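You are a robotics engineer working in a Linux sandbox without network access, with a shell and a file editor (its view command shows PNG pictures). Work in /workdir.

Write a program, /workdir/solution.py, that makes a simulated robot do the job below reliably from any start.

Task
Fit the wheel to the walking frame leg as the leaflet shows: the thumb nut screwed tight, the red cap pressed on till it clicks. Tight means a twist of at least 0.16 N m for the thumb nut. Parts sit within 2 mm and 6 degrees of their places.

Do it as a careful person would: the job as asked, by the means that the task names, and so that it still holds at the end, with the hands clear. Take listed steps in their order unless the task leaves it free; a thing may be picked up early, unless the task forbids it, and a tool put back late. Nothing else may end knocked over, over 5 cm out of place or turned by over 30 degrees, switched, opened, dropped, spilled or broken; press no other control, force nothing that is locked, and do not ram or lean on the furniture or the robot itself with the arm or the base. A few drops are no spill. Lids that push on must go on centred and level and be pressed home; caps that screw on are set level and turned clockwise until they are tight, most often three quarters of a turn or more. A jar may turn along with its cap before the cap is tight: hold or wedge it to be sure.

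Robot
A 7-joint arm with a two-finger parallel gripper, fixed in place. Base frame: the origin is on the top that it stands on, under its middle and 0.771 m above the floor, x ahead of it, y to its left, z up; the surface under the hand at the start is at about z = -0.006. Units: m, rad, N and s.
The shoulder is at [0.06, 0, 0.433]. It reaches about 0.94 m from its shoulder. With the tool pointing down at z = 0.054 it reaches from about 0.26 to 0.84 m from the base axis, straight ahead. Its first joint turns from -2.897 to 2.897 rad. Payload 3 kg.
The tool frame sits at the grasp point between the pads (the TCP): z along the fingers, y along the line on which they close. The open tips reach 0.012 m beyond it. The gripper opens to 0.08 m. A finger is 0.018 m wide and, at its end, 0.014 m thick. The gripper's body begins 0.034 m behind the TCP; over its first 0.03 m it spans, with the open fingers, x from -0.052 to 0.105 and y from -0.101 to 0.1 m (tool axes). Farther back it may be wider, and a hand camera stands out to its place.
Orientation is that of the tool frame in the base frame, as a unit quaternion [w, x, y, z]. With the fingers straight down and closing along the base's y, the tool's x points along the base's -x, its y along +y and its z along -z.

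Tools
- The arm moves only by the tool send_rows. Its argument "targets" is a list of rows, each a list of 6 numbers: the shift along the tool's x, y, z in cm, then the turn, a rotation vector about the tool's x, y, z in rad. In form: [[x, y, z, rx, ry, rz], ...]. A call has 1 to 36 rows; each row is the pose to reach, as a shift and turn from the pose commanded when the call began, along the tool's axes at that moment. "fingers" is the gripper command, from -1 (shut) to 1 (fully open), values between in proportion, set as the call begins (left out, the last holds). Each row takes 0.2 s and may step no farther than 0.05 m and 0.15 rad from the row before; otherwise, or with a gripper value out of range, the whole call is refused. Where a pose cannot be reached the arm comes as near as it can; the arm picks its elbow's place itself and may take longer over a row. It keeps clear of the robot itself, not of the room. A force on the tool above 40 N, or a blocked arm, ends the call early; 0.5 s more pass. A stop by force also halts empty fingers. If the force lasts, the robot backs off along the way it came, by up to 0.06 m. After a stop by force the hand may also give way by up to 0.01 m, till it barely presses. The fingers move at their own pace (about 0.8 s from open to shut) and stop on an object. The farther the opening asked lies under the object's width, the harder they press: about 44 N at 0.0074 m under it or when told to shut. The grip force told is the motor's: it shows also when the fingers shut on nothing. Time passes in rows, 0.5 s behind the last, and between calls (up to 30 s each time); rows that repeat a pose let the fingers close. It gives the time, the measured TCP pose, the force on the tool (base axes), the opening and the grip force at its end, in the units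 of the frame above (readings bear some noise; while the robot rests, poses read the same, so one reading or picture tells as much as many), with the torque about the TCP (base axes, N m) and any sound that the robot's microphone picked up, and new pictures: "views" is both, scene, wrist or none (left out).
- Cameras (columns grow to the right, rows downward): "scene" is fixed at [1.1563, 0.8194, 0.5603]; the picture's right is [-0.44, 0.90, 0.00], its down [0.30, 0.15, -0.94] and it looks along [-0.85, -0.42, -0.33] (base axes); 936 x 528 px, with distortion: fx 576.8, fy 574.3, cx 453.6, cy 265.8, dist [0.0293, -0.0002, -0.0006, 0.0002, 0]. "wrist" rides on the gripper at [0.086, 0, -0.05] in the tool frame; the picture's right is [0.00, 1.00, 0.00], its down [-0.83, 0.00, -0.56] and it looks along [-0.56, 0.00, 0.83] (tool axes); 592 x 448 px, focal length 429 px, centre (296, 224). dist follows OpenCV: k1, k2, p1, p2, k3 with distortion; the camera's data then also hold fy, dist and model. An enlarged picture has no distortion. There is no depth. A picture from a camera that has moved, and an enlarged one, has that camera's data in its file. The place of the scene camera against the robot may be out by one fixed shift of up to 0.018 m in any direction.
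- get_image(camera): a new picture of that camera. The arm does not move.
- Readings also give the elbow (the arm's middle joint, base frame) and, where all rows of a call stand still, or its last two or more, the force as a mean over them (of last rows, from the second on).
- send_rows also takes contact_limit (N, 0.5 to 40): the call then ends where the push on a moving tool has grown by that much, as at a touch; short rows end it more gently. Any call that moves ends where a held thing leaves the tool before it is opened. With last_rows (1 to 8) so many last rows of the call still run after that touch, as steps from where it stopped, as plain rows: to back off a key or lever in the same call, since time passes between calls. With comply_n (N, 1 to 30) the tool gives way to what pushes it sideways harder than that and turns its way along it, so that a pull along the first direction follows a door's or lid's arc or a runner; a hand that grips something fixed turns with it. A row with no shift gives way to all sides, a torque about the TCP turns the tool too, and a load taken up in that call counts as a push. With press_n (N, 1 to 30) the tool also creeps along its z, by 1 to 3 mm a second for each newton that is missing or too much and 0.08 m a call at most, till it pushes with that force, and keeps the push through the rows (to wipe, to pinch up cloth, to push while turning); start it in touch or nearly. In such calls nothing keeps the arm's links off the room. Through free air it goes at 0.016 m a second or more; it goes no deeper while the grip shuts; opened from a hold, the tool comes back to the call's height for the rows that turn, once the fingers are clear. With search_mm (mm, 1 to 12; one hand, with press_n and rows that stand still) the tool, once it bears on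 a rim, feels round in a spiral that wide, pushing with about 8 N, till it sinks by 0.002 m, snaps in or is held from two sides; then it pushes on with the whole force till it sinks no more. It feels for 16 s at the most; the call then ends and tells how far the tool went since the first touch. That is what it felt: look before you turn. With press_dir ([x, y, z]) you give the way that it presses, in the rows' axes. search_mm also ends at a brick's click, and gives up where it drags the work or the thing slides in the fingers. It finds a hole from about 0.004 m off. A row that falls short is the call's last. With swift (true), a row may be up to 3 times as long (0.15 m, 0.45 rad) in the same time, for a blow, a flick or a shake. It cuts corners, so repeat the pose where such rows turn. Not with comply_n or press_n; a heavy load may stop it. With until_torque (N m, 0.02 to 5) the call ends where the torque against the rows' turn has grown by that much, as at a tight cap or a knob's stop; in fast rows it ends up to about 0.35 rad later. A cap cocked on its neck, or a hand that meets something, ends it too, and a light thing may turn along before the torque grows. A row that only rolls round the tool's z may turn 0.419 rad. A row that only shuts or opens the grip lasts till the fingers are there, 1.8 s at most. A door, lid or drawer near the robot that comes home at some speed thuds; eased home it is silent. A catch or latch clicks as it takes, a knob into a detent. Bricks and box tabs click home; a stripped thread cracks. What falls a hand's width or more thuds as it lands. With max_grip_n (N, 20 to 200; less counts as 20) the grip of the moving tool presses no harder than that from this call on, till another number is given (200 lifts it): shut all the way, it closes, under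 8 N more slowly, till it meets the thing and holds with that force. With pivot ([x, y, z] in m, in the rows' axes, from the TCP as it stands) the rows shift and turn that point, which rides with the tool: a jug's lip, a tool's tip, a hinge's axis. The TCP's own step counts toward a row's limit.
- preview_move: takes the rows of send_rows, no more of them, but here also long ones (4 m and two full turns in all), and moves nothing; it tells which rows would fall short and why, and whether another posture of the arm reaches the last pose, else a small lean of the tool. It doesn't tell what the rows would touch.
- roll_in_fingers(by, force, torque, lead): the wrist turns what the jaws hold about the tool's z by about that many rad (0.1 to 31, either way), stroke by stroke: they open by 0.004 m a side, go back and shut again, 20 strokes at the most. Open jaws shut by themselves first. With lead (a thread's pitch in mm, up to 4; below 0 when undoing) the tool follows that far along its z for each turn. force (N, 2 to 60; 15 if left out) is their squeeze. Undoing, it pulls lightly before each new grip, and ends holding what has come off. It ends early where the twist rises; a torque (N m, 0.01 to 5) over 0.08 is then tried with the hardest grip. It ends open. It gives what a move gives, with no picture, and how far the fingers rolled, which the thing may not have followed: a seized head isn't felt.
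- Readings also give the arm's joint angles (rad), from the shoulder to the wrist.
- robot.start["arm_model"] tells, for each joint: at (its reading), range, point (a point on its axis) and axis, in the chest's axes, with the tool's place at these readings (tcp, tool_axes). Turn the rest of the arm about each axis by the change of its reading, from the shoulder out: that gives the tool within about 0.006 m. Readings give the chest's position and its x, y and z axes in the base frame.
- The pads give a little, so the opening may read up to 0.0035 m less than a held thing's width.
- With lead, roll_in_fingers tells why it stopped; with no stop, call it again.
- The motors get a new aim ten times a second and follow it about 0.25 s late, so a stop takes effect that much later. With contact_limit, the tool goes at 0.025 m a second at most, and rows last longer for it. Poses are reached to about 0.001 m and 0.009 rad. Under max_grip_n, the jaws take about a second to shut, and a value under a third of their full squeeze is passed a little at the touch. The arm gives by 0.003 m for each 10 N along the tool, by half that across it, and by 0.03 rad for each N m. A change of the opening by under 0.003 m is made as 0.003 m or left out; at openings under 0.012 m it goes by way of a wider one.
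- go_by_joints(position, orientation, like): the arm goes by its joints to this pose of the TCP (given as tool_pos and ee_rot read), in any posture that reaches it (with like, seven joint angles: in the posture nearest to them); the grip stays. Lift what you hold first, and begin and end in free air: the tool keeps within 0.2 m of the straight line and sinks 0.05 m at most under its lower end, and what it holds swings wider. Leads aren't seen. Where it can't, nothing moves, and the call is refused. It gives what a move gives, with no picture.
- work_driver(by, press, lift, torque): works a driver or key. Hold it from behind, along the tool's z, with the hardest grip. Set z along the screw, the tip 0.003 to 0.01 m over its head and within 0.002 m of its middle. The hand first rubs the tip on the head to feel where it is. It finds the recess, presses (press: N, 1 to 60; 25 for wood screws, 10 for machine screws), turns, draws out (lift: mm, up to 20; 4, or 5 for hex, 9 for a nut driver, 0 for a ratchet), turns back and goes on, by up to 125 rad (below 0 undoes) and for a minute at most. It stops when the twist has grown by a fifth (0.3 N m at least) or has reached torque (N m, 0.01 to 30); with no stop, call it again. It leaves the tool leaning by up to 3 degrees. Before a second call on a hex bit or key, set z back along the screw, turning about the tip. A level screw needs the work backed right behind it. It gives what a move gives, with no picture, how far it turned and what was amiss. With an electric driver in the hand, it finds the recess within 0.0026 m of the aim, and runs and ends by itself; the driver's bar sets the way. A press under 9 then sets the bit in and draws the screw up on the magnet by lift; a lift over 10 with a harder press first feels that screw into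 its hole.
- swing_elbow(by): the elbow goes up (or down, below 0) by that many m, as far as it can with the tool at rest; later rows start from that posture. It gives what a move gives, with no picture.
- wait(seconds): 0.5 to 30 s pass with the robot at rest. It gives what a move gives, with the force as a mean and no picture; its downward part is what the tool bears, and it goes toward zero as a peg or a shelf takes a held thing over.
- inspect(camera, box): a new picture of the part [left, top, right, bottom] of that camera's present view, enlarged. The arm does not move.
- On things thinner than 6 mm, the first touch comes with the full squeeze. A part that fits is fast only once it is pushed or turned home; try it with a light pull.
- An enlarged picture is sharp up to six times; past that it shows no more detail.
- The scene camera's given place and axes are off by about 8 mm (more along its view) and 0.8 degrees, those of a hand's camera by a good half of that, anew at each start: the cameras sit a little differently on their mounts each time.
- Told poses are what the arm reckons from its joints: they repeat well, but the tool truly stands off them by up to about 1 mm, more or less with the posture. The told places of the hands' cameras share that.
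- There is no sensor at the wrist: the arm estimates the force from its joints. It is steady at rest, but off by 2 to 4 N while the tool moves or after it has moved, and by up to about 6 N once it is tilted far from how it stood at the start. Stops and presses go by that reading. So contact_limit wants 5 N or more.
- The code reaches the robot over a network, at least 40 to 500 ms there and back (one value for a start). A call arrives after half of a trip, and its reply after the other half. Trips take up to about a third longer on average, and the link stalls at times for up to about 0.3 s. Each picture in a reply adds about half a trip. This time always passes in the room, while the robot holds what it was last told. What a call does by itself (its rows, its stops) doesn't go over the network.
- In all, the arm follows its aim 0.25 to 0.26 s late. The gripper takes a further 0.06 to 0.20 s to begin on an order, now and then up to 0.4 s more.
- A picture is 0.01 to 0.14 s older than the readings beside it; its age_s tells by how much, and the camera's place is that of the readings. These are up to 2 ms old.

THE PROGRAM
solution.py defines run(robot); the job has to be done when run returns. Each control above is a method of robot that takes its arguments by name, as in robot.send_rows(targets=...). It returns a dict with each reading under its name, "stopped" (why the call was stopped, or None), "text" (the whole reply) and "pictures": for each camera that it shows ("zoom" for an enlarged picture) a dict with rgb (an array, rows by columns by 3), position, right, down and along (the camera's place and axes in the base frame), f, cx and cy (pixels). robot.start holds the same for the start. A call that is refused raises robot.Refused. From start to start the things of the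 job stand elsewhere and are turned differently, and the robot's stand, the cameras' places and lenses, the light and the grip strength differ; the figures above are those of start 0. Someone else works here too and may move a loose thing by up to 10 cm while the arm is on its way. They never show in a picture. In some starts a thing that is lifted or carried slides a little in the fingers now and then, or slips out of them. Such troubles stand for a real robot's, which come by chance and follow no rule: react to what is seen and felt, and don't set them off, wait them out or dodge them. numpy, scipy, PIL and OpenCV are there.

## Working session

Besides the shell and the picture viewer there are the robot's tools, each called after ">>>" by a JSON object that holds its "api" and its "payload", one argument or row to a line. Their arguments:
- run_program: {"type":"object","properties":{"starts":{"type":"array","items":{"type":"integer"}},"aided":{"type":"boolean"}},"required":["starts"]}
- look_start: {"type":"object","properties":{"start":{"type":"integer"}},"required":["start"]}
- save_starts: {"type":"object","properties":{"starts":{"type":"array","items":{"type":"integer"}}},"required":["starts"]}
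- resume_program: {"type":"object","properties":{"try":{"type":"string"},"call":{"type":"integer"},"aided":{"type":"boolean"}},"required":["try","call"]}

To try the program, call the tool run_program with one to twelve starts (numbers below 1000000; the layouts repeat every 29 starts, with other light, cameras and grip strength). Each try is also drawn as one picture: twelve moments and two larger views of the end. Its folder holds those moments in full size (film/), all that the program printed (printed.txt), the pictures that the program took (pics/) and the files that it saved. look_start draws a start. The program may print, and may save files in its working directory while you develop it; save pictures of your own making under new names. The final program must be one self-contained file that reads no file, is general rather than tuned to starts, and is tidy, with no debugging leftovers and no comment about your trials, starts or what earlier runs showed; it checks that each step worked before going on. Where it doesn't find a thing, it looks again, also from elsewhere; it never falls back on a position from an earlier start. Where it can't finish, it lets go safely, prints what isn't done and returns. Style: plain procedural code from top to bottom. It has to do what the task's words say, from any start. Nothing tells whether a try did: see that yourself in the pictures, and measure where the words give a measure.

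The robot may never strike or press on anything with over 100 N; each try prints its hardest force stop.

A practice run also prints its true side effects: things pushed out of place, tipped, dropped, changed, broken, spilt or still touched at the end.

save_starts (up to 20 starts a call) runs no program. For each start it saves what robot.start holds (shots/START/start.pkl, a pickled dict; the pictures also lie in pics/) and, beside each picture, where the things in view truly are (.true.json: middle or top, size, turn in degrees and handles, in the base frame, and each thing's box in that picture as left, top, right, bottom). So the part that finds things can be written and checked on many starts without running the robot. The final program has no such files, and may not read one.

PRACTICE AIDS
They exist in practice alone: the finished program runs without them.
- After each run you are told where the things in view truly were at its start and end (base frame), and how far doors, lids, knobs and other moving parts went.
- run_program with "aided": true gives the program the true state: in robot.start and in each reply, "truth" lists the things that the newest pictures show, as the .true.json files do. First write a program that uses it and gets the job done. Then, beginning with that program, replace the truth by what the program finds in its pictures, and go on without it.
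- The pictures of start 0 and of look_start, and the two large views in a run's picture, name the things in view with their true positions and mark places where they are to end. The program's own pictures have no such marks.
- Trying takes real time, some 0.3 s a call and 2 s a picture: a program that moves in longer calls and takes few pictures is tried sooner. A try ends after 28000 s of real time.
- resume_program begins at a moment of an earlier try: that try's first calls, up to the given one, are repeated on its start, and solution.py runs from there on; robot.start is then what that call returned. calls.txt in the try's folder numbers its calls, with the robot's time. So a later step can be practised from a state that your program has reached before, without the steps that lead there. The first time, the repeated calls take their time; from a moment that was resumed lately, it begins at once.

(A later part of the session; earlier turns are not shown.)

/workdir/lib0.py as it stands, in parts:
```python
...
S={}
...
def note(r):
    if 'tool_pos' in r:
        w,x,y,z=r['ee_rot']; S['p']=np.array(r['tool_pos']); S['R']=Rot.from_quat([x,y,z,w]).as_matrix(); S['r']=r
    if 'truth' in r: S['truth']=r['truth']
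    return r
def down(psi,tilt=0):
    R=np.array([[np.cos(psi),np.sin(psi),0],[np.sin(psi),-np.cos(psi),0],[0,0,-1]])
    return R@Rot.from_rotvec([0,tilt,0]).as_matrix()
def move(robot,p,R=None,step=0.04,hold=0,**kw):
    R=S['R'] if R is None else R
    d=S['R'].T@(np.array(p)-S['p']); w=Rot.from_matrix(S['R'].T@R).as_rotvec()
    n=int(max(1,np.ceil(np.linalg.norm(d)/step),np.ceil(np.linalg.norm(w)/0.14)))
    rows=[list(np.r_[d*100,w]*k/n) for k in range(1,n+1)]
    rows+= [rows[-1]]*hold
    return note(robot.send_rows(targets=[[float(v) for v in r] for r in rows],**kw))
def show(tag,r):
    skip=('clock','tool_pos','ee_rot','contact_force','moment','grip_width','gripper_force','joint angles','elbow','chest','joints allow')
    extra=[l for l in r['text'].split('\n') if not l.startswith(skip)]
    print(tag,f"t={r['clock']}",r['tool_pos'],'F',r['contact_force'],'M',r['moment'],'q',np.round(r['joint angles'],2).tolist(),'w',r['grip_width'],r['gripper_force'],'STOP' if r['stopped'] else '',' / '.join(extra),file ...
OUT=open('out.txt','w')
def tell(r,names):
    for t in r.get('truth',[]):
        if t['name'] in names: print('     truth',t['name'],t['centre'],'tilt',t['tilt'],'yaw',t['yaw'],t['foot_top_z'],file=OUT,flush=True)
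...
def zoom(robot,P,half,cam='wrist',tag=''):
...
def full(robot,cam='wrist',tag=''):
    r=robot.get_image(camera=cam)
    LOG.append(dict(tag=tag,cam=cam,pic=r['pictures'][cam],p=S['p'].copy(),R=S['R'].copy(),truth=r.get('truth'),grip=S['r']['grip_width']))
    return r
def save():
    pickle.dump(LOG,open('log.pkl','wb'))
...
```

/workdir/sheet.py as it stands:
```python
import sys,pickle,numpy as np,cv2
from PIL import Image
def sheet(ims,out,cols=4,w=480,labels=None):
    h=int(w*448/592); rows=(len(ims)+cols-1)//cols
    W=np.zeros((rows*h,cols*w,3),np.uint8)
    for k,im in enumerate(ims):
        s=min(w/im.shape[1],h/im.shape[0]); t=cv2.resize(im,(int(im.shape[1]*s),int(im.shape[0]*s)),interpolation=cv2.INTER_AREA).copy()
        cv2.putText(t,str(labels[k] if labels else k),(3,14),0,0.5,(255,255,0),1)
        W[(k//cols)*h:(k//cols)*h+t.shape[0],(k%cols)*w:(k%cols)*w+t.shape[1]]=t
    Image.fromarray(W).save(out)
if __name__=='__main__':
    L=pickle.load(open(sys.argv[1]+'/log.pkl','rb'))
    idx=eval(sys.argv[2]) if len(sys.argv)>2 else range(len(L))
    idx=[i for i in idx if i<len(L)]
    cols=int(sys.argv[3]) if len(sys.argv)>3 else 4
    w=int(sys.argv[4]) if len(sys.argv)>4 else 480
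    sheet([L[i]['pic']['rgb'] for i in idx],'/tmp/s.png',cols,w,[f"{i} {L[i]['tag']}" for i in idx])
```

View /tmp/s.png

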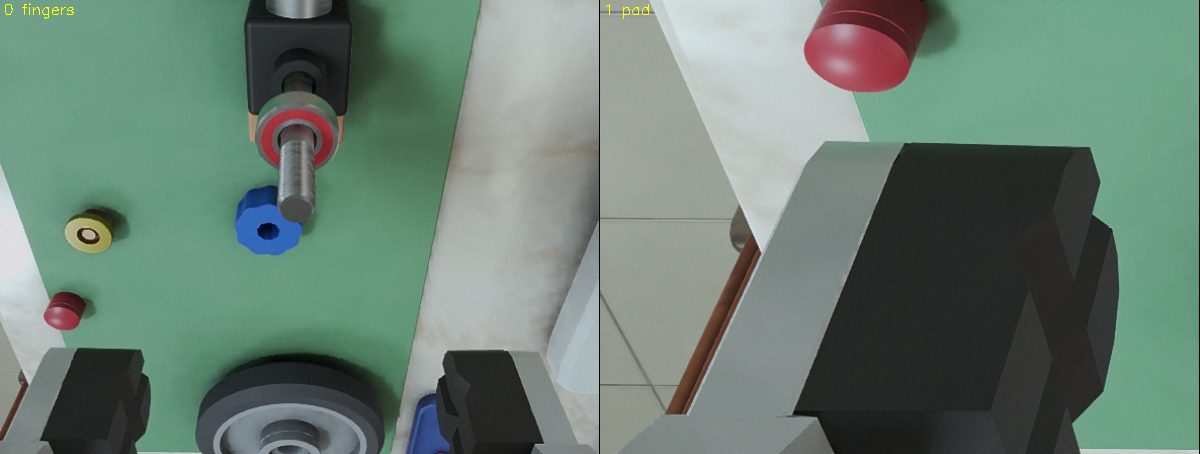

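```bash
cd /workdir
cat > ex4.py <<'EOF'
def run(robot):
  try:
    note(robot.start)
    sc=robot.get_image(camera='scene')['pictures']['scene']; robot.start['pictures']['scene']=sc
    ax=np.array([0.5268,0.0196,0.105]); a=np.radians(-4); psi=a+np.pi
    u=np.array([np.cos(a),np.sin(a),0])
    P=np.array([0.6,-0.05,0.36])
    d=sc['position']-P; az=np.arctan2(d[1],d[0])
    move(robot,[*S['p'][:2],0.3])
    for k in (np.pi,np.pi*1.5):
        show('h',move(robot,P,down(az+k),fingers=-0.68,hold=2))
        zoom(robot,S['p']+[0,0,0.06],0.09,cam='scene',tag='hand')
    move(robot,ax+[0,0,0.08],down(psi))
    th=np.radians(47)
    R=down(psi,th); print(R,file=OUT)
    tip=np.array([-0.009,0,0.012])
    at=lambda z: np.array([ax[0],ax[1],z])-R@tip
    show('tilt',move(robot,at(0.14),R))
    show('tilt',move(robot,at(0.11),R))
    full(robot,tag='tilt')
    r=move(robot,at(0.06),step=0.003,contact_limit=6); show('touch',r)
    zoom(robot,ax+[0,0,-0.02],0.06,cam='scene',tag='touch')
    for k in range(3):
        r=move(robot,at(0.035),step=0.002,contact_limit=30,hold=2); show('push',r)
        tell(zoom(robot,ax+[0,0,-0.02],0.06,cam='scene',tag='push'),['ball bearing','walking frame leg'])
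        if r['stopped']: break
    full(robot,tag='pushed')
    show('up',move(robot,at(0.14),R))
    show('up',move(robot,ax+[0,0,0.07],down(psi)))
    # wheel
    c=np.array([0.782,-0.003,0.013]); top=0.030; zt=top-0.007+0.012; below=zt+0.004
    move(robot,[c[0],c[1],0.17],down(psi),fingers=0.3)
    show('down',move(robot,[c[0],c[1],zt],step=0.02))
    show('shut',move(robot,S['p'],fingers=-1,hold=5,max_grip_n=60))
    show('lift',move(robot,[c[0],c[1],0.17]))
    move(robot,ax+[0,0,below+0.02])
    show('over',move(robot,ax+[0,0,below+0.003]))
    r=move(robot,ax+[0,0,-0.031],step=0.004,contact_limit=7); show('insert',r)
    tell(zoom(robot,ax+[0,0,-0.04],0.05,cam='scene',tag='wheel in'),['frame wheel','ball bearing'])
    for k in range(5):
        if S['p'][2]<0.0735: break
        r=move(robot,S['p']+[0,0,-0.003],step=0.001,hold=3); show('push',r)
        tell(robot.get_image(camera='wrist'),['frame wheel'])
        if r['contact_force'][2]>28: break
    show('open',move(robot,S['p'],fingers=0.3,hold=3))
    move(robot,[ax[0],ax[1],0.17])
    tell(zoom(robot,ax+[0,0,-0.04],0.05,cam='scene',tag='wheel done'),['frame wheel','ball bearing'])
  finally:
    save()
EOF
cat lib0.py ex4.py > solution.py; tail -5 runs/006_start1/calls.txt
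```

```text
45 60.4 s send_rows
46 60.6 s get_image
47 62.0 s send_rows
48 62.2 s inspect
49 62.4 s inspect
```

>>> {"api": "resume_program", "payload": {
  "try": "runs/006_start1",
  "call": 47,
  "aided": true
}}

```text
start 1: the program ran to its end; ended at 119 s after 38 calls; force stops 0; side effects: none; picture: runs/007_start1/film.png
truly, at the start (base frame, m): walking frame leg middle [0.394, 0.029, 0.05], turned -4.0 degrees; axle spacer middle [0.496, -0.094, 0.001], turned -55.0 degrees; ball bearing middle [0.341, -0.082, -0.001], turned 161.0 degrees; frame wheel middle [0.782, -0.003, 0.013], turned 8.0 degrees; ball bearing middle [0.287, -0.06, -0.001], turned -4.0 degrees; thick washer middle [0.615, -0.09, 0.005], turned -4.0 degrees; thumb nut middle [0.614, -0.001, 0.003], turned 162.0 degrees; axle cap middle [0.674, -0.122, 0.003], turned 122.0 degrees; crusher lever middle [0.567, 0.204, 0.136], turned to 80.0 degrees (shut 0.0, open 80.0); right hearing aid middle [0.48, 0.281, 0.001], turned -4.0 degrees; hearing aid dish middle [0.457, 0.283, -0.001], turned -4.0 degrees; rechargeable battery middle [0.573, 0.364, 0.017], turned 86.0 degrees; tablet crusher middle [0.641, 0.199, 0.025], turned 86.0 degrees; hearing aid dryer start button middle [0.542, 0.434, 0.05], slid to -0.0 (shut 0.0, open 0.003); rechargeable battery middle [0.603, 0.362, 0.017], turned 86.0 degrees; hearing aid dryer lid middle [0.513, 0.496, 0.053], turned to -0.0 degrees (shut 0.0, open 105.0)
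truly, at the end (base frame, m): walking frame leg middle [0.395, 0.03, 0.05], turned -4.0 degrees; frame wheel middle [0.528, 0.02, 0.055], turned 7.0 degrees; ball bearing middle [0.288, -0.06, -0.001], turned -4.0 degrees; thick washer middle [0.615, -0.09, 0.005], turned -4.0 degrees; thumb nut middle [0.614, -0.001, 0.003], turned 162.0 degrees; axle cap middle [0.674, -0.122, 0.003], turned 122.0 degrees; wheel jig middle [0.524, -0.015, 0.005], turned -4.0 degrees; crusher lever middle [0.567, 0.204, 0.136], turned to 80.0 degrees (shut 0.0, open 80.0); tablet crusher middle [0.641, 0.199, 0.025], turned 86.0 degrees; right hearing aid middle [0.48, 0.281, 0.001], turned -4.0 degrees; hearing aid dish middle [0.457, 0.283, -0.001], turned -4.0 degrees; tablet middle [0.809, 0.105, -0.002], turned 86.0 degrees; tablet middle [0.812, 0.145, -0.002], turned 86.0 degrees; comb middle [0.292, 0.226, -0.006], turned -6.0 degrees; sunday lid middle [0.781, 0.246, 0.015], turned to -0.0 degrees (shut 0.0, open 115.0); tablet middle [0.854, 0.102, -0.002], turned 86.0 degrees
truly, parts that move: crusher lever turns from 0 (shut) to 80 (open) degrees: 80 at the start, 80 to 80 on the way, 80 at the end; hearing aid dryer start button slides from 0 (shut) to 3 (open) mm: -0 at the start, -0 to -0 on the way, -0 at the end; hearing aid dryer lid turns from 0 (shut) to 105 (open) degrees: -0 at the start, -0 to -0 on the way, -0 at the end; top hearing drawer slides from 0 (shut) to 380 (open) mm: 47 at the start, 47 to 47 on the way, 47 at the end; monday lid turns from 0 (shut) to 115 (open) degrees: -0 at the start, -0 to -0 on the way, -0 at the end; sunday lid turns from 0 (shut) to 115 (open) degrees: -0 at the start, -0 to -0 on the way, -0 at the end
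```

```bash
cd /workdir && grep -v "0.28., -0.06" runs/007_start1/out.txt | cut -c1-220; python3 sheet.py runs/007_start1 "range(0,9)" 3 640
```

```text
h t=65.5 [0.6006, -0.0498, 0.3597] F [-1.1, -0.8, 0.6] M [-0.04, -0.01, -0.19] q [0.13, 0.07, -0.22, 2.18, 0.02, 0.9, 0.23] w 0.0125 0.0  mean force: [-0.22, -0.17, 0.85]
h t=69.2 [0.6, -0.0504, 0.3595] F [-0.2, 0.9, -0.3] M [-0.09, 0.18, -0.08] q [0.06, 0.07, -0.16, 2.18, 0.02, 0.9, -1.35] w 0.0125 0.1  mean force: [-0.31, 0.85, -0.3]
[[-0.6803  0.0698 -0.7296]
 [ 0.0476  0.9976  0.051 ]
 [ 0.7314  0.     -0.682 ]]
tilt t=73.9 [0.5292, 0.0188, 0.1554] F [-0.3, 0.1, -0.5] M [-0.07, 0.21, -0.07] q [0.16, 0.71, -0.16, 1.8, 0.15, 1.46, -0.02] w 0.0125 0.0  
tilt t=74.9 [0.5298, 0.0196, 0.1247] F [0.0, -0.5, -1.3] M [-0.1, 0.25, -0.06] q [0.15, 0.78, -0.15, 1.78, 0.16, 1.42, -0.02] w 0.0125 0.0  
touch t=78.7 [0.5297, 0.0195, 0.0862] F [1.1, 0.1, -0.5] M [-0.12, 0.36, 0.04] q [0.14, 0.86, -0.14, 1.74, 0.17, 1.37, -0.02] w 0.0125 0.0 STOP stopped in row 15: the force on the tool changed by as much as was asked; th
push t=83.9 [0.5323, 0.02, 0.0586] F [0.2, 0.6, 2.0] M [-0.21, 0.24, 0.0] q [0.14, 0.93, -0.13, 1.7, 0.17, 1.34, -0.02] w 0.0125 0.0 STOP mean force: [-3.48, -0.99, 25.8] / stopped in row 21: the force on the tool change
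     truth walking frame leg [0.395, 0.03, 0.05] tilt 0 yaw -4.0 [-0.004, 0.105]
     truth ball bearing [0.527, 0.02, 0.04] tilt 2 yaw 161.0 [0.036, 0.045]
up t=85.8 [0.529, 0.0193, 0.1552] F [-0.8, 0.6, -1.5] M [-0.28, 0.25, -0.17] q [0.15, 0.7, -0.14, 1.81, 0.14, 1.46, -0.01] w 0.0125 0.0  
up t=87.6 [0.5272, 0.0197, 0.1746] F [-1.0, 0.7, -0.5] M [-0.21, -0.02, -0.17] q [0.23, 0.29, -0.17, 2.5, 0.14, 0.36, 0.01] w 0.0125 0.1  
down t=91.8 [0.7822, -0.0033, 0.0356] F [-0.5, 0.3, -0.5] M [-0.14, 0.0, -0.03] q [0.08, 1.17, -0.11, 1.27, 0.15, 0.71, -0.01] w 0.0517 0.0  
shut t=94.3 [0.7822, -0.0033, 0.0355] F [-0.4, 0.3, -0.2] M [-0.14, 0.05, -0.03] q [0.08, 1.17, -0.11, 1.27, 0.15, 0.71, -0.01] w 0.0376 29.0  mean force: [-0.65, 0.3, -0.18]
lift t=95.9 [0.7822, -0.0031, 0.1695] F [0.0, -0.3, -0.5] M [0.01, 0.18, 0.09] q [0.12, 0.88, -0.15, 1.44, 0.15, 0.84, -0.02] w 0.0376 29.1  
over t=98.8 [0.527, 0.0186, 0.1473] F [-0.7, 0.0, -1.4] M [-0.1, -0.04, 0.02] q [0.21, 0.37, -0.14, 2.48, 0.16, 0.3, -0.01] w 0.0376 28.6  
insert t=103.4 [0.5273, 0.0197, 0.078] F [-0.4, 0.5, 0.4] M [0.03, 0.1, 0.06] q [0.14, 0.58, -0.06, 2.41, 0.21, 0.16, -0.04] w 0.0376 28.9 STOP stopped in row 19: the force on the tool changed by as much as was asked; th
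     truth ball bearing [0.527, 0.019, 0.04] tilt 0 yaw 161.0 [0.036, 0.044]
     truth frame wheel [0.527, 0.019, 0.055] tilt 0 yaw 8.0 [0.038, 0.073]
push t=105.7 [0.5273, 0.0196, 0.0779] F [-1.9, 0.4, 5.7] M [0.02, 0.1, 0.03] q [0.14, 0.58, -0.06, 2.41, 0.21, 0.16, -0.04] w 0.0376 28.7  mean force: [-2.02, 0.4, 5.76]
     truth frame wheel [0.527, 0.019, 0.055] tilt 0 yaw 8.0 [0.038, 0.073]
push t=107.9 [0.5276, 0.0197, 0.0778] F [-3.0, -0.5, 13.1] M [-0.01, 0.08, 0.07] q [0.15, 0.58, -0.06, 2.41, 0.21, 0.15, -0.04] w 0.0376 28.6  mean force: [-3.2, -0.45, 13.11]
     truth frame wheel [0.528, 0.019, 0.055] tilt 1 yaw 8.0 [0.037, 0.074]
push t=110.2 [0.5282, 0.0197, 0.0774] F [-5.0, -0.6, 20.4] M [-0.01, 0.09, 0.08] q [0.14, 0.58, -0.06, 2.41, 0.21, 0.15, -0.04] w 0.0376 28.7  mean force: [-5.06, -0.7, 20.42]
     truth frame wheel [0.528, 0.02, 0.055] tilt 2 yaw 8.0 [0.036, 0.074]
push t=112.5 [0.5288, 0.0199, 0.0761] F [-4.8, -1.8, 23.9] M [-0.08, 0.05, 0.12] q [0.14, 0.59, -0.06, 2.41, 0.21, 0.14, -0.04] w 0.0376 28.7  mean force: [-4.86, -1.75, 23.99]
     truth frame wheel [0.528, 0.02, 0.055] tilt 2 yaw 7.0 [0.036, 0.075]
push t=114.8 [0.5295, 0.0199, 0.0745] F [-5.8, -2.1, 27.2] M [-0.02, 0.09, 0.06] q [0.14, 0.6, -0.06, 2.4, 0.21, 0.14, -0.04] w 0.0376 28.4  mean force: [-5.73, -2.11, 27.23]
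     truth frame wheel [0.528, 0.02, 0.055] tilt 2 yaw 7.0 [0.036, 0.075]
open t=117.5 [0.529, 0.0199, 0.0747] F [-0.9, -0.8, 1.1] M [0.07, 0.0, 0.03] q [0.14, 0.59, -0.06, 2.4, 0.21, 0.14, -0.04] w 0.0517 0.0  mean force: [-0.91, -0.7, 0.99]
     truth ball bearing [0.527, 0.02, 0.04] tilt 1 yaw 161.0 [0.036, 0.044]
     truth frame wheel [0.528, 0.02, 0.055] tilt 1 yaw 7.0 [0.037, 0.074]
```

View /tmp/s.png

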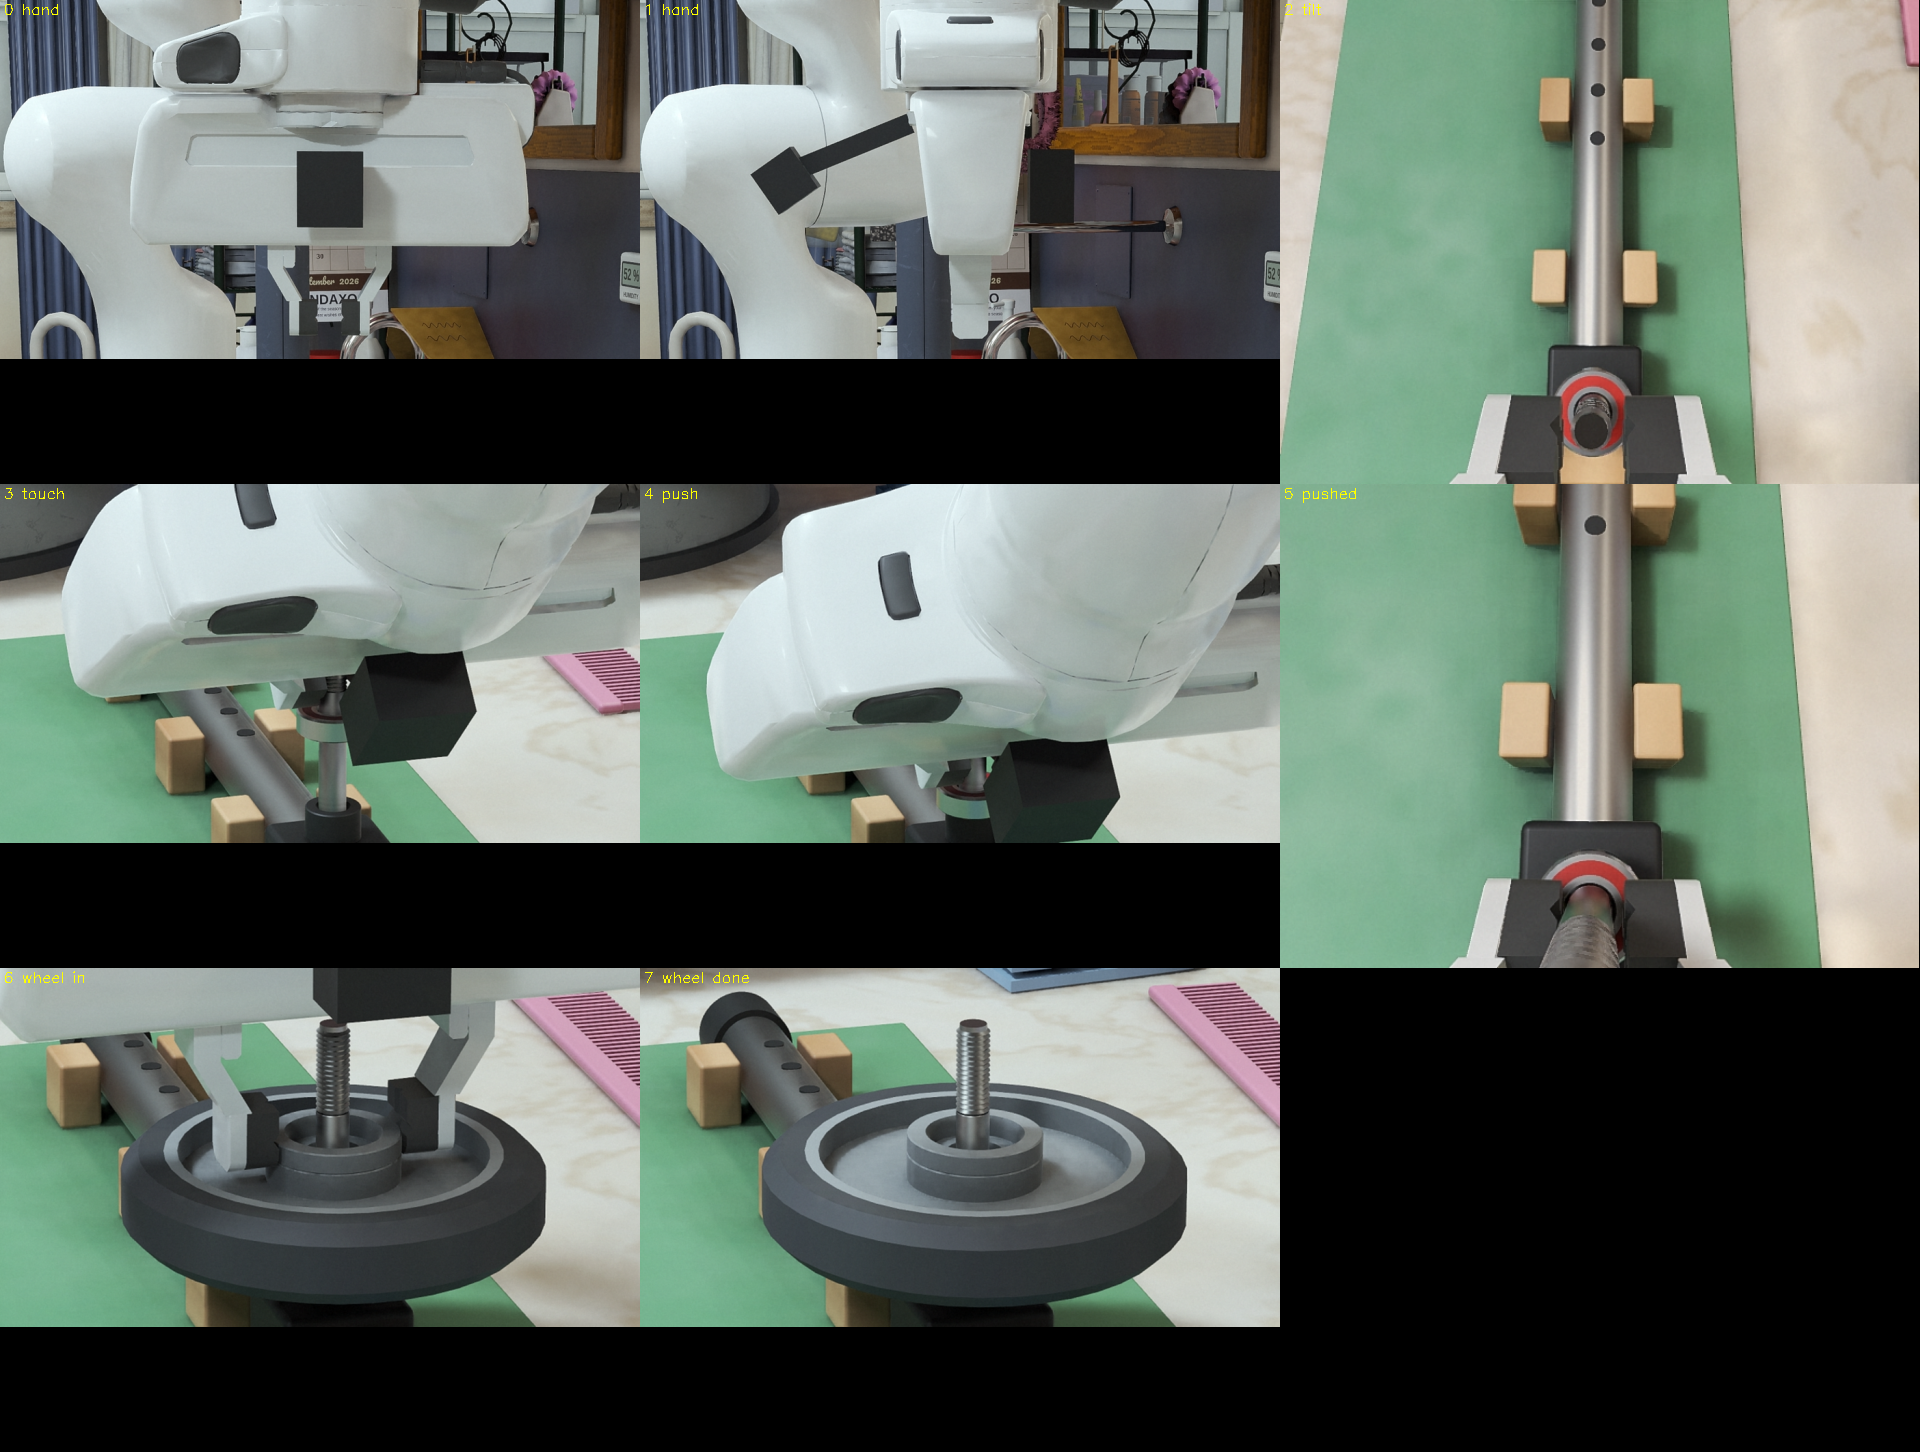

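```bash
cd /workdir
cat > ex5.py <<'EOF'
def run(robot):
  try:
    note(robot.start)
    sc=robot.get_image(camera='scene')['pictures']['scene']; robot.start['pictures']['scene']=sc
    ax=np.array([0.5272,0.0196,0.105]); a=np.radians(-4); psi=a+np.pi
    def fetch(name,c,zt,ps=psi,g=40):
        show('go',move(robot,[c[0],c[1],0.17],down(ps),fingers=0.2))
        show(name+' down',move(robot,[c[0],c[1],zt],step=0.02))
        show('shut',move(robot,S['p'],fingers=-1,hold=5,max_grip_n=g))
        show('lift',move(robot,[c[0],c[1],0.17],step=0.02))
        tell(zoom(robot,S['p']+[0,0,-0.008],0.022,tag=name+' hand'),[name])
        show('carry',move(robot,[ax[0],ax[1],0.17],down(psi)))
    def pushes(name,n,lim=28):
        for k in range(n):
            r=move(robot,S['p']+[0,0,-0.003],step=0.001,hold=3); show('push',r)
            tell(robot.get_image(camera='wrist'),[name])
            if r['contact_force'][2]>lim or 'click' in r['text']: break
    fetch('ball bearing',[0.2875,-0.060],0.0095,np.radians(-12+360-20))
    move(robot,ax+[0,0,0.018]); show('over',move(robot,ax+[0,0,0.017]))
    r=move(robot,[ax[0],ax[1],0.073+0.013],step=0.002,contact_limit=30); show('insert',r)
    show('open',move(robot,S['p'],fingers=0.0,hold=2))
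    show('up',move(robot,S['p']+[0,0,0.012]))
    show('narrow',move(robot,S['p'],fingers=-0.68,hold=2))
    tell(zoom(robot,ax+[0,0,-0.02],0.035,cam='scene',tag='b2'),['ball bearing'])
    r=move(robot,[ax[0],ax[1],0.07],step=0.002,contact_limit=6); show('touch',r)
    pushes('ball bearing',8,30)
    move(robot,[ax[0],ax[1],0.17])
    tell(zoom(robot,ax+[0,0,-0.02],0.03,cam='scene',tag='b2 done'),['ball bearing','frame wheel'])
    fetch('thick washer',[0.615,-0.090],0.0145)
    move(robot,ax+[0,0,0.018]); show('over',move(robot,ax+[0,0,0.015]))
    r=move(robot,[ax[0],ax[1],0.073+0.012],step=0.002,contact_limit=7); show('insert',r)
    show('open',move(robot,S['p'],fingers=0.0,hold=2))
    move(robot,[ax[0],ax[1],0.17])
    tell(zoom(robot,ax+[0,0,-0.02],0.03,cam='scene',tag='w done'),['thick washer'])
    fetch('thumb nut',[0.614,-0.001],0.0115)
    move(robot,ax+[0,0,0.02]); show('over',move(robot,ax+[0,0,0.018]))
    r=move(robot,[ax[0],ax[1],0.1],step=0.002,contact_limit=7); show('insert',r)
    tell(zoom(robot,ax+[0,0,0],0.03,cam='scene',tag='nut on'),['thumb nut'])
    for k in range(3):
        r=note(robot.roll_in_fingers(by=12,lead=1.25,torque=0.3)); show('roll',r)
        tell(zoom(robot,ax+[0,0,-0.01],0.03,cam='scene',tag='roll'),['thumb nut','walking frame leg'])
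  finally:
    save()
EOF
cat lib0.py ex5.py > solution.py; tail -2 runs/007_start1/calls.txt
```

```text
84 118.7 s send_rows
85 118.9 s inspect
```

>>> {"api": "resume_program", "payload": {
  "try": "runs/007_start1",
  "call": 84,
  "aided": true
}}

```text
start 1: the program ran to its end; ended at 336 s after 53 calls; force stops 0; side effects: none; picture: runs/008_start1/film.png
truly, at the start (base frame, m): walking frame leg middle [0.394, 0.029, 0.05], turned -4.0 degrees; axle spacer middle [0.496, -0.094, 0.001], turned -55.0 degrees; ball bearing middle [0.341, -0.082, -0.001], turned 161.0 degrees; frame wheel middle [0.782, -0.003, 0.013], turned 8.0 degrees; ball bearing middle [0.287, -0.06, -0.001], turned -4.0 degrees; thick washer middle [0.615, -0.09, 0.005], turned -4.0 degrees; thumb nut middle [0.614, -0.001, 0.003], turned 162.0 degrees; axle cap middle [0.674, -0.122, 0.003], turned 122.0 degrees; crusher lever middle [0.567, 0.204, 0.136], turned to 80.0 degrees (shut 0.0, open 80.0); right hearing aid middle [0.48, 0.281, 0.001], turned -4.0 degrees; hearing aid dish middle [0.457, 0.283, -0.001], turned -4.0 degrees; rechargeable battery middle [0.573, 0.364, 0.017], turned 86.0 degrees; tablet crusher middle [0.641, 0.199, 0.025], turned 86.0 degrees; hearing aid dryer start button middle [0.542, 0.434, 0.05], slid to -0.0 (shut 0.0, open 0.003); rechargeable battery middle [0.603, 0.362, 0.017], turned 86.0 degrees; hearing aid dryer lid middle [0.513, 0.496, 0.053], turned to -0.0 degrees (shut 0.0, open 105.0)
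truly, at the end (base frame, m): walking frame leg middle [0.393, 0.029, 0.05], turned -5.0 degrees; frame wheel middle [0.525, 0.019, 0.055], turned 7.0 degrees; ball bearing middle [0.288, -0.06, -0.001], turned -4.0 degrees; thick washer middle [0.525, 0.018, 0.069], turned -3.0 degrees; thumb nut middle [0.525, 0.018, 0.087], turned 164.0 degrees; axle cap middle [0.674, -0.122, 0.003], turned 122.0 degrees; wheel jig middle [0.524, -0.015, 0.005], turned -4.0 degrees; crusher lever middle [0.567, 0.204, 0.136], turned to 80.0 degrees (shut 0.0, open 80.0); tablet crusher middle [0.641, 0.199, 0.025], turned 86.0 degrees; right hearing aid middle [0.48, 0.281, 0.001], turned -4.0 degrees; hearing aid dish middle [0.457, 0.283, -0.001], turned -4.0 degrees; tablet middle [0.809, 0.105, -0.002], turned 86.0 degrees; tablet middle [0.812, 0.145, -0.002], turned 86.0 degrees; comb middle [0.292, 0.226, -0.006], turned -6.0 degrees; top hearing drawer middle [0.688, -0.028, -0.19], slid to 0.047 (shut 0.0, open 0.38); rechargeable battery middle [0.514, -0.122, -0.21], turned -77.0 degrees
truly, parts that move: crusher lever turns from 0 (shut) to 80 (open) degrees: 80 at the start, 80 to 80 on the way, 80 at the end; hearing aid dryer start button slides from 0 (shut) to 3 (open) mm: -0 at the start, -0 to -0 on the way, -0 at the end; hearing aid dryer lid turns from 0 (shut) to 105 (open) degrees: -0 at the start, -0 to -0 on the way, -0 at the end; top hearing drawer slides from 0 (shut) to 380 (open) mm: 47 at the start, 47 to 47 on the way, 47 at the end; monday lid turns from 0 (shut) to 115 (open) degrees: -0 at the start, -0 to -0 on the way, -0 at the end; top tablet drawer slides from 0 (shut) to 380 (open) mm: 28.5 at the start, 28.5 to 28.5 on the way, 28.5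 at the end; sunday lid turns from 0 (shut) to 115 (open) degrees: -0 at the start, -0 to -0 on the way, -0 at the end
```

```bash
cd /workdir; grep -v "0.28., -0.06" runs/008_start1/out.txt | cut -c1-420; python3 sheet.py runs/008_start1 "range(0,12)" 5 380
```

```text
go t=125.2 [0.299, -0.0574, 0.1695] F [-0.3, 0.5, 0.8] M [-0.11, 0.07, -0.08] q [1.77, 0.56, -1.5, 3.03, 1.46, 0.56, -3.65] w 0.0479 0.0  out of reach, approached as far as the arm can: row 19 (row 19: joint 4, 7 at its end (1 is at the shoulder); short by 0.011 m and 0.105 rad)
ball bearing down t=126.7 [0.2978, -0.0577, 0.1504] F [0.0, 0.4, -0.1] M [-0.1, 0.1, 0.01] q [0.88, 0.13, -0.75, 3.02, 1.29, 0.1, -3.63] w 0.0479 0.0  out of reach, approached as far as the arm can: row 2 (row 2: joint 4, 7 at its end (1 is at the shoulder); short by 0.016 m and 0.0 rad)
shut t=128.9 [0.2979, -0.0577, 0.1495] F [0.4, 0.0, -0.5] M [0.02, 0.15, -0.05] q [0.88, 0.14, -0.74, 3.02, 1.32, 0.1, -3.66] w 0.0 22.5  mean force: [0.32, 0.04, -0.44]
lift t=129.8 [0.2957, -0.0584, 0.1535] F [-0.5, 0.0, 0.3] M [-0.08, 0.02, 0.01] q [1.13, 0.14, -0.98, 3.04, 1.28, 0.12, -3.62] w 0.0 22.2  out of reach, approached as far as the arm can: row 1 (row 1: joint 4, 7 at its end (1 is at the shoulder); short by 0.007 m and 0.0 rad)
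     truth ball bearing [0.527, 0.02, 0.04] tilt 1 yaw 161.0 [0.036, 0.044]
carry t=134.4 [0.528, 0.0197, 0.1702] F [-1.3, -0.7, 0.1] M [-0.01, -0.09, -0.02] q [1.32, 0.82, -1.16, 2.39, 1.2, 0.79, -0.68] w 0.0 21.9  
over t=136.3 [0.528, 0.0198, 0.1221] F [-1.5, -0.3, 0.7] M [-0.05, -0.1, 0.03] q [1.22, 0.89, -1.01, 2.34, 1.33, 0.74, -0.75] w 0.0 22.1  
insert t=138.9 [0.5282, 0.0202, 0.1169] F [-1.6, -0.8, 2.2] M [0.07, 0.01, -0.09] q [1.2, 0.9, -0.99, 2.34, 1.33, 0.73, -0.75] w 0.0 22.3 STOP stopped in row 10: the force on the tool changed by as much as was asked; the commanded pose now lies on the row's line, as far along as the tool got
open t=140.6 [0.5282, 0.0202, 0.1169] F [-0.5, -0.1, 0.4] M [-0.03, 0.03, -0.09] q [1.2, 0.9, -0.99, 2.34, 1.33, 0.73, -0.75] w 0.0399 0.0  mean force: [-0.64, -0.23, 0.76]
up t=141.4 [0.5279, 0.0196, 0.1282] F [0.7, 0.3, -0.2] M [-0.09, 0.09, -0.14] q [1.22, 0.87, -1.02, 2.35, 1.3, 0.74, -0.74] w 0.0399 0.1  
narrow t=142.9 [0.5279, 0.0197, 0.128] F [0.0, -0.1, -0.3] M [-0.02, -0.01, -0.13] q [1.22, 0.87, -1.02, 2.35, 1.3, 0.74, -0.73] w 0.0129 0.1  mean force: [0.11, -0.08, -0.25]
     truth ball bearing [0.527, 0.02, 0.04] tilt 1 yaw 161.0 [0.036, 0.044]
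touch t=148.7 [0.5271, 0.0198, 0.0851] F [-0.3, 0.5, 2.3] M [-0.1, -0.05, 0.01] q [1.14, 0.95, -0.91, 2.3, 1.41, 0.7, -0.79] w 0.0129 0.2 STOP stopped in row 25: the force on the tool changed by as much as was asked; the commanded pose now lies on the row's line, as far along as the tool got
push t=150.7 [0.5272, 0.0198, 0.085] F [-2.5, 1.3, 10.9] M [-0.09, 0.07, 0.01] q [1.14, 0.95, -0.91, 2.29, 1.41, 0.7, -0.78] w 0.0129 0.0  mean force: [-2.52, 1.41, 10.89]
push t=152.9 [0.5273, 0.0197, 0.085] F [-4.7, 2.1, 19.4] M [-0.06, 0.17, 0.0] q [1.13, 0.95, -0.91, 2.29, 1.4, 0.7, -0.78] w 0.0129 0.1  mean force: [-4.78, 2.17, 19.42]
push t=155.2 [0.5274, 0.0196, 0.0848] F [-6.9, 3.0, 27.7] M [-0.03, 0.28, -0.01] q [1.13, 0.95, -0.91, 2.29, 1.4, 0.71, -0.78] w 0.0129 0.3  mean force: [-6.93, 2.96, 27.78]
push t=157.4 [0.5276, 0.0194, 0.0847] F [-9.0, 3.7, 36.2] M [0.04, 0.37, -0.01] q [1.13, 0.95, -0.9, 2.29, 1.4, 0.71, -0.78] w 0.0129 0.1  mean force: [-8.98, 3.82, 36.1]
     truth frame wheel [0.528, 0.019, 0.055] tilt 0 yaw 7.0 [0.038, 0.073]
go t=161.4 [0.616, -0.0892, 0.1695] F [-0.7, 0.5, -0.1] M [-0.11, 0.07, -0.16] q [0.89, 0.93, -1.07, 2.07, 1.13, 0.9, -0.79] w 0.0479 0.1  
thick washer down t=163.8 [0.6151, -0.089, 0.014] F [0.0, -1.2, 2.7] M [0.1, 0.1, -0.05] q [0.7, 1.21, -0.8, 1.89, 1.38, 0.76, -0.89] w 0.0479 0.1  
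shut t=166.8 [0.6145, -0.0903, 0.014] F [-1.0, -0.3, 1.6] M [-0.01, 0.09, -0.05] q [0.7, 1.21, -0.8, 1.89, 1.38, 0.76, -0.89] w 0.022 28.5  mean force: [-0.6, -0.38, 1.76]
lift t=169.1 [0.6155, -0.09, 0.17] F [-0.9, 0.0, 0.3] M [-0.04, -0.07, -0.23] q [0.9, 0.94, -1.08, 2.07, 1.13, 0.91, -0.79] w 0.022 29.1  
     truth thick washer [0.616, -0.09, 0.161] tilt 0 yaw -4.0 [0.159, 0.163]
carry t=170.7 [0.5275, 0.0193, 0.1706] F [0.9, -0.9, 1.0] M [0.19, 0.08, -0.1] q [1.31, 0.79, -1.14, 2.4, 1.19, 0.77, -0.68] w 0.022 29.4  
over t=172.6 [0.527, 0.0197, 0.1199] F [-0.7, 0.3, -0.7] M [-0.13, -0.03, 0.04] q [1.19, 0.88, -0.99, 2.34, 1.32, 0.72, -0.75] w 0.022 28.8  
insert t=176.9 [0.5268, 0.0194, 0.0853] F [-1.5, -0.7, 0.1] M [0.11, -0.03, 0.12] q [1.12, 0.94, -0.9, 2.3, 1.4, 0.69, -0.8] w 0.022 29.4  
open t=178.7 [0.5274, 0.0204, 0.0853] F [0.1, -0.2, 0.4] M [0.03, 0.1, 0.09] q [1.12, 0.94, -0.9, 2.3, 1.4, 0.69, -0.79] w 0.0403 0.0  mean force: [-0.73, -0.72, 0.39]
     truth thick washer [0.527, 0.019, 0.069] tilt 0 yaw -3.0 [0.067, 0.071]
go t=181.4 [0.6147, -0.0008, 0.169] F [-0.3, -0.4, -0.5] M [-0.07, 0.15, -0.02] q [1.06, 0.92, -1.07, 2.1, 1.13, 0.89, -0.64] w 0.0483 0.0  
thumb nut down t=183.7 [0.6132, -0.0028, 0.0189] F [-5.5, -1.5, 21.2] M [0.17, 1.62, 0.31] q [0.85, 1.18, -0.8, 1.91, 1.32, 0.78, -0.72] w 0.0483 0.0  
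shut t=185.7 [0.6132, -0.0031, 0.0185] F [-6.8, -2.5, 21.9] M [0.22, 1.64, 0.36] q [0.85, 1.18, -0.8, 1.9, 1.32, 0.78, -0.71] w 0.0308 28.8  mean force: [-6.6, -2.13, 21.89]
lift t=187.9 [0.6087, 0.0017, 0.1631] F [-0.8, 1.3, 0.1] M [-0.27, -0.01, -0.19] q [1.07, 0.92, -1.06, 2.12, 1.14, 0.86, -0.64] w 0.0308 28.6  
     truth thumb nut [0.61, 0.001, 0.148] tilt 3 yaw 161.0 [0.14, 0.157]
carry t=189.4 [0.527, 0.0201, 0.1699] F [-0.8, -1.6, -1.4] M [0.24, 0.13, 0.05] q [1.3, 0.78, -1.13, 2.4, 1.18, 0.76, -0.68] w 0.0308 29.2  
over t=191.2 [0.5271, 0.0194, 0.1224] F [-3.8, -0.8, 0.7] M [0.08, 0.11, 0.01] q [1.19, 0.86, -0.99, 2.34, 1.3, 0.73, -0.74] w 0.0308 29.1  
insert t=193.6 [0.5271, 0.0192, 0.1096] F [-4.9, -0.9, 3.0] M [-0.11, 0.06, 0.0] q [1.16, 0.88, -0.95, 2.33, 1.33, 0.71, -0.76] w 0.0308 29.3 STOP stopped in row 9: the force on the tool changed by as much as was asked; the commanded pose now lies on the row's line, as far along as the tool got
     truth thumb nut [0.528, 0.019, 0.095] tilt 1 yaw 161.0 [0.087, 0.103]
roll t=244.9 [0.5257, 0.0188, 0.1063] F [-0.3, 0.6, 0.6] M [-0.06, -0.03, -0.02] q [0.28, 0.5, -0.17, 2.44, 0.44, 0.23, -0.79] w 0.0483 0.1  mean force: [-0.32, 0.62, 0.62] / fingers rolled: 12.008 / strokes: 6
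     truth walking frame leg [0.394, 0.03, 0.05] tilt 0 yaw -4.0 [-0.004, 0.105]
     truth thumb nut [0.526, 0.019, 0.092] tilt 0 yaw -167.0 [0.084, 0.099]
roll t=288.1 [0.5264, 0.0186, 0.1034] F [-0.2, 0.0, 0.7] M [-0.02, 0.09, 0.09] q [0.58, 0.57, -0.41, 2.39, 0.83, 0.3, 1.52] w 0.0483 0.0  mean force: [-0.14, -0.13, 0.7] / fingers rolled: 12.008 / strokes: 5
     truth walking frame leg [0.395, 0.029, 0.05] tilt 0 yaw -5.0 [-0.004, 0.105]
     truth thumb nut [0.527, 0.018, 0.089] tilt 0 yaw -135.0 [0.081, 0.097]
roll t=335.3 [0.5255, 0.0196, 0.1016] F [-0.8, 0.2, 0.4] M [0.0, 0.01, 0.03] q [-0.12, 0.51, 0.11, 2.45, -0.25, 0.17, -0.79] w 0.0483 0.0 STOP mean force: [-0.7, 0.15, 0.3] / fingers rolled: 7.121 / strokes: 5 / stopped: the twist at the wrist rose to the torque asked for
     truth walking frame leg [0.393, 0.029, 0.05] tilt 0 yaw -5.0 [-0.004, 0.105]
     truth thumb nut [0.525, 0.018, 0.087] tilt 0 yaw 164.0 [0.08, 0.095]
```

View /tmp/s.png

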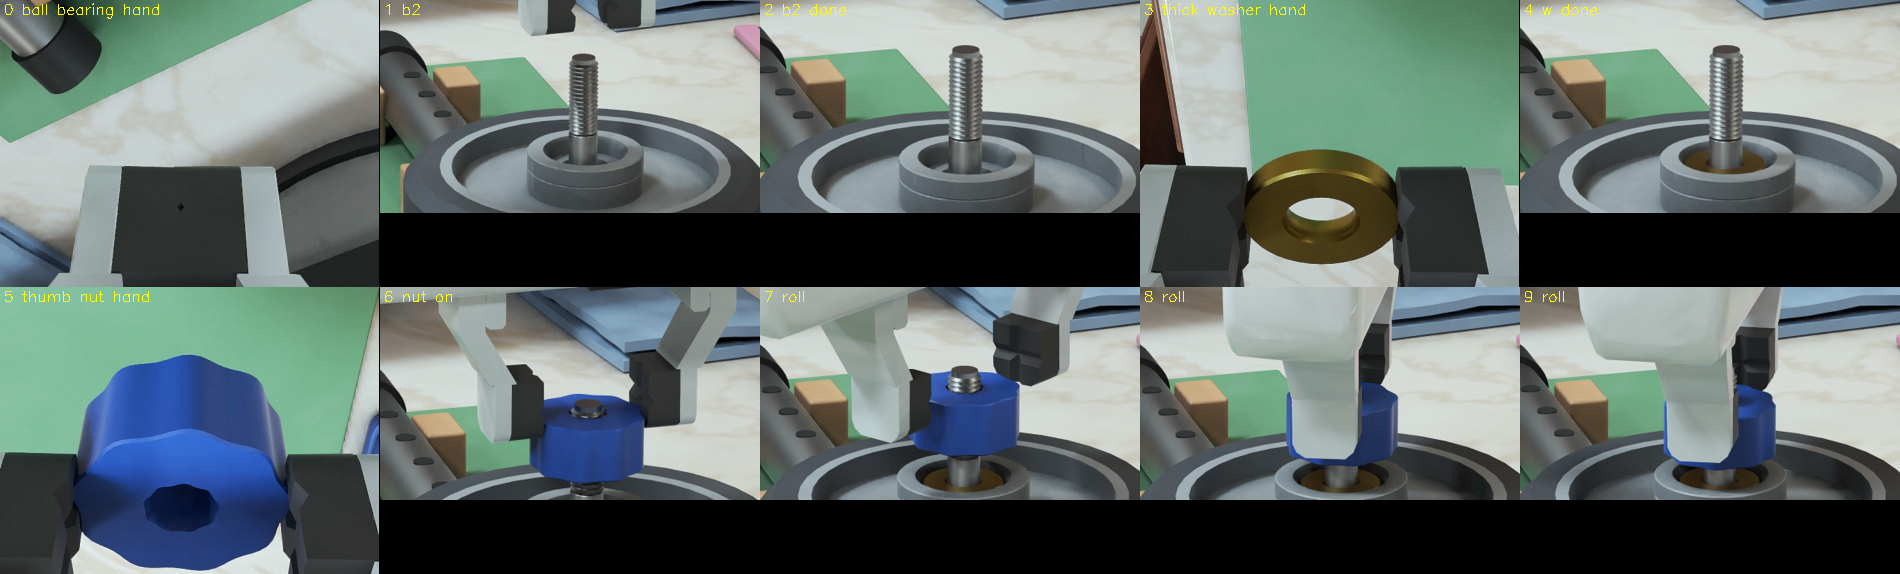

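```bash
cd /workdir
cat > ex6.py <<'EOF'
def run(robot):
  try:
    note(robot.start)
    sc=robot.get_image(camera='scene')['pictures']['scene']; robot.start['pictures']['scene']=sc
    ax=np.array([0.5254,0.0184,0.105]); a=np.radians(-4); psi=a+np.pi
    show('st',robot.start)
    show('shut',move(robot,S['p']+[0,0,-0.004],hold=2))
    show('shut',move(robot,S['p'],fingers=-1,hold=5,max_grip_n=200))
    for k in range(8):
        r=note(robot.send_rows(targets=[[0,0,0,0,0,0.04]]*4)); show('twist',r)
        tell(robot.get_image(camera='wrist'),['thumb nut'])
        if abs(r['moment'][2])>0.45: break
    show('open',move(robot,S['p'],fingers=0.3,hold=4))
    move(robot,[ax[0],ax[1],0.17])
    c=[0.674,-0.122]
    show('go',move(robot,[c[0],c[1],0.17],down(psi+1.2),fingers=0.0))
    show('down',move(robot,[c[0],c[1],0.011],step=0.02))
    show('shut',move(robot,S['p'],fingers=-1,hold=5,max_grip_n=40))
    show('lift',move(robot,[c[0],c[1],0.17],step=0.02))
    tell(zoom(robot,S['p']+[0,0,-0.008],0.022,tag='hand'),['axle cap'])
    show('carry',move(robot,[ax[0],ax[1],0.17],down(psi)))
    move(robot,ax+[0,0,0.02]); show('over',move(robot,ax+[0,0,0.018]))
    tell(zoom(robot,ax+[0,0,0],0.03,cam='scene',tag='over'),['axle cap','thumb nut'])
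    r=move(robot,[ax[0],ax[1],0.1],step=0.002,contact_limit=6); show('insert',r)
    tell(zoom(robot,ax+[0,0,0],0.03,cam='scene',tag='on'),['axle cap'])
    for k in range(12):
        r=move(robot,S['p']+[0,0,-0.002],step=0.001,hold=3); show('push',r)
        tell(robot.get_image(camera='wrist'),['axle cap'])
        if r['contact_force'][2]>30 or 'click' in r['text']: print(r,file=OUT); break
    show('open',move(robot,S['p'],fingers=0.0,hold=4))
    move(robot,[ax[0],ax[1],0.17])
    tell(zoom(robot,ax+[0,0,-0.01],0.03,cam='scene',tag='done'),['axle cap','thumb nut'])
  finally:
    save()
EOF
cat lib0.py ex6.py > solution.py; tail -2 runs/008_start1/calls.txt
```

```text
136 335.3 s roll_in_fingers
137 335.4 s inspect
```

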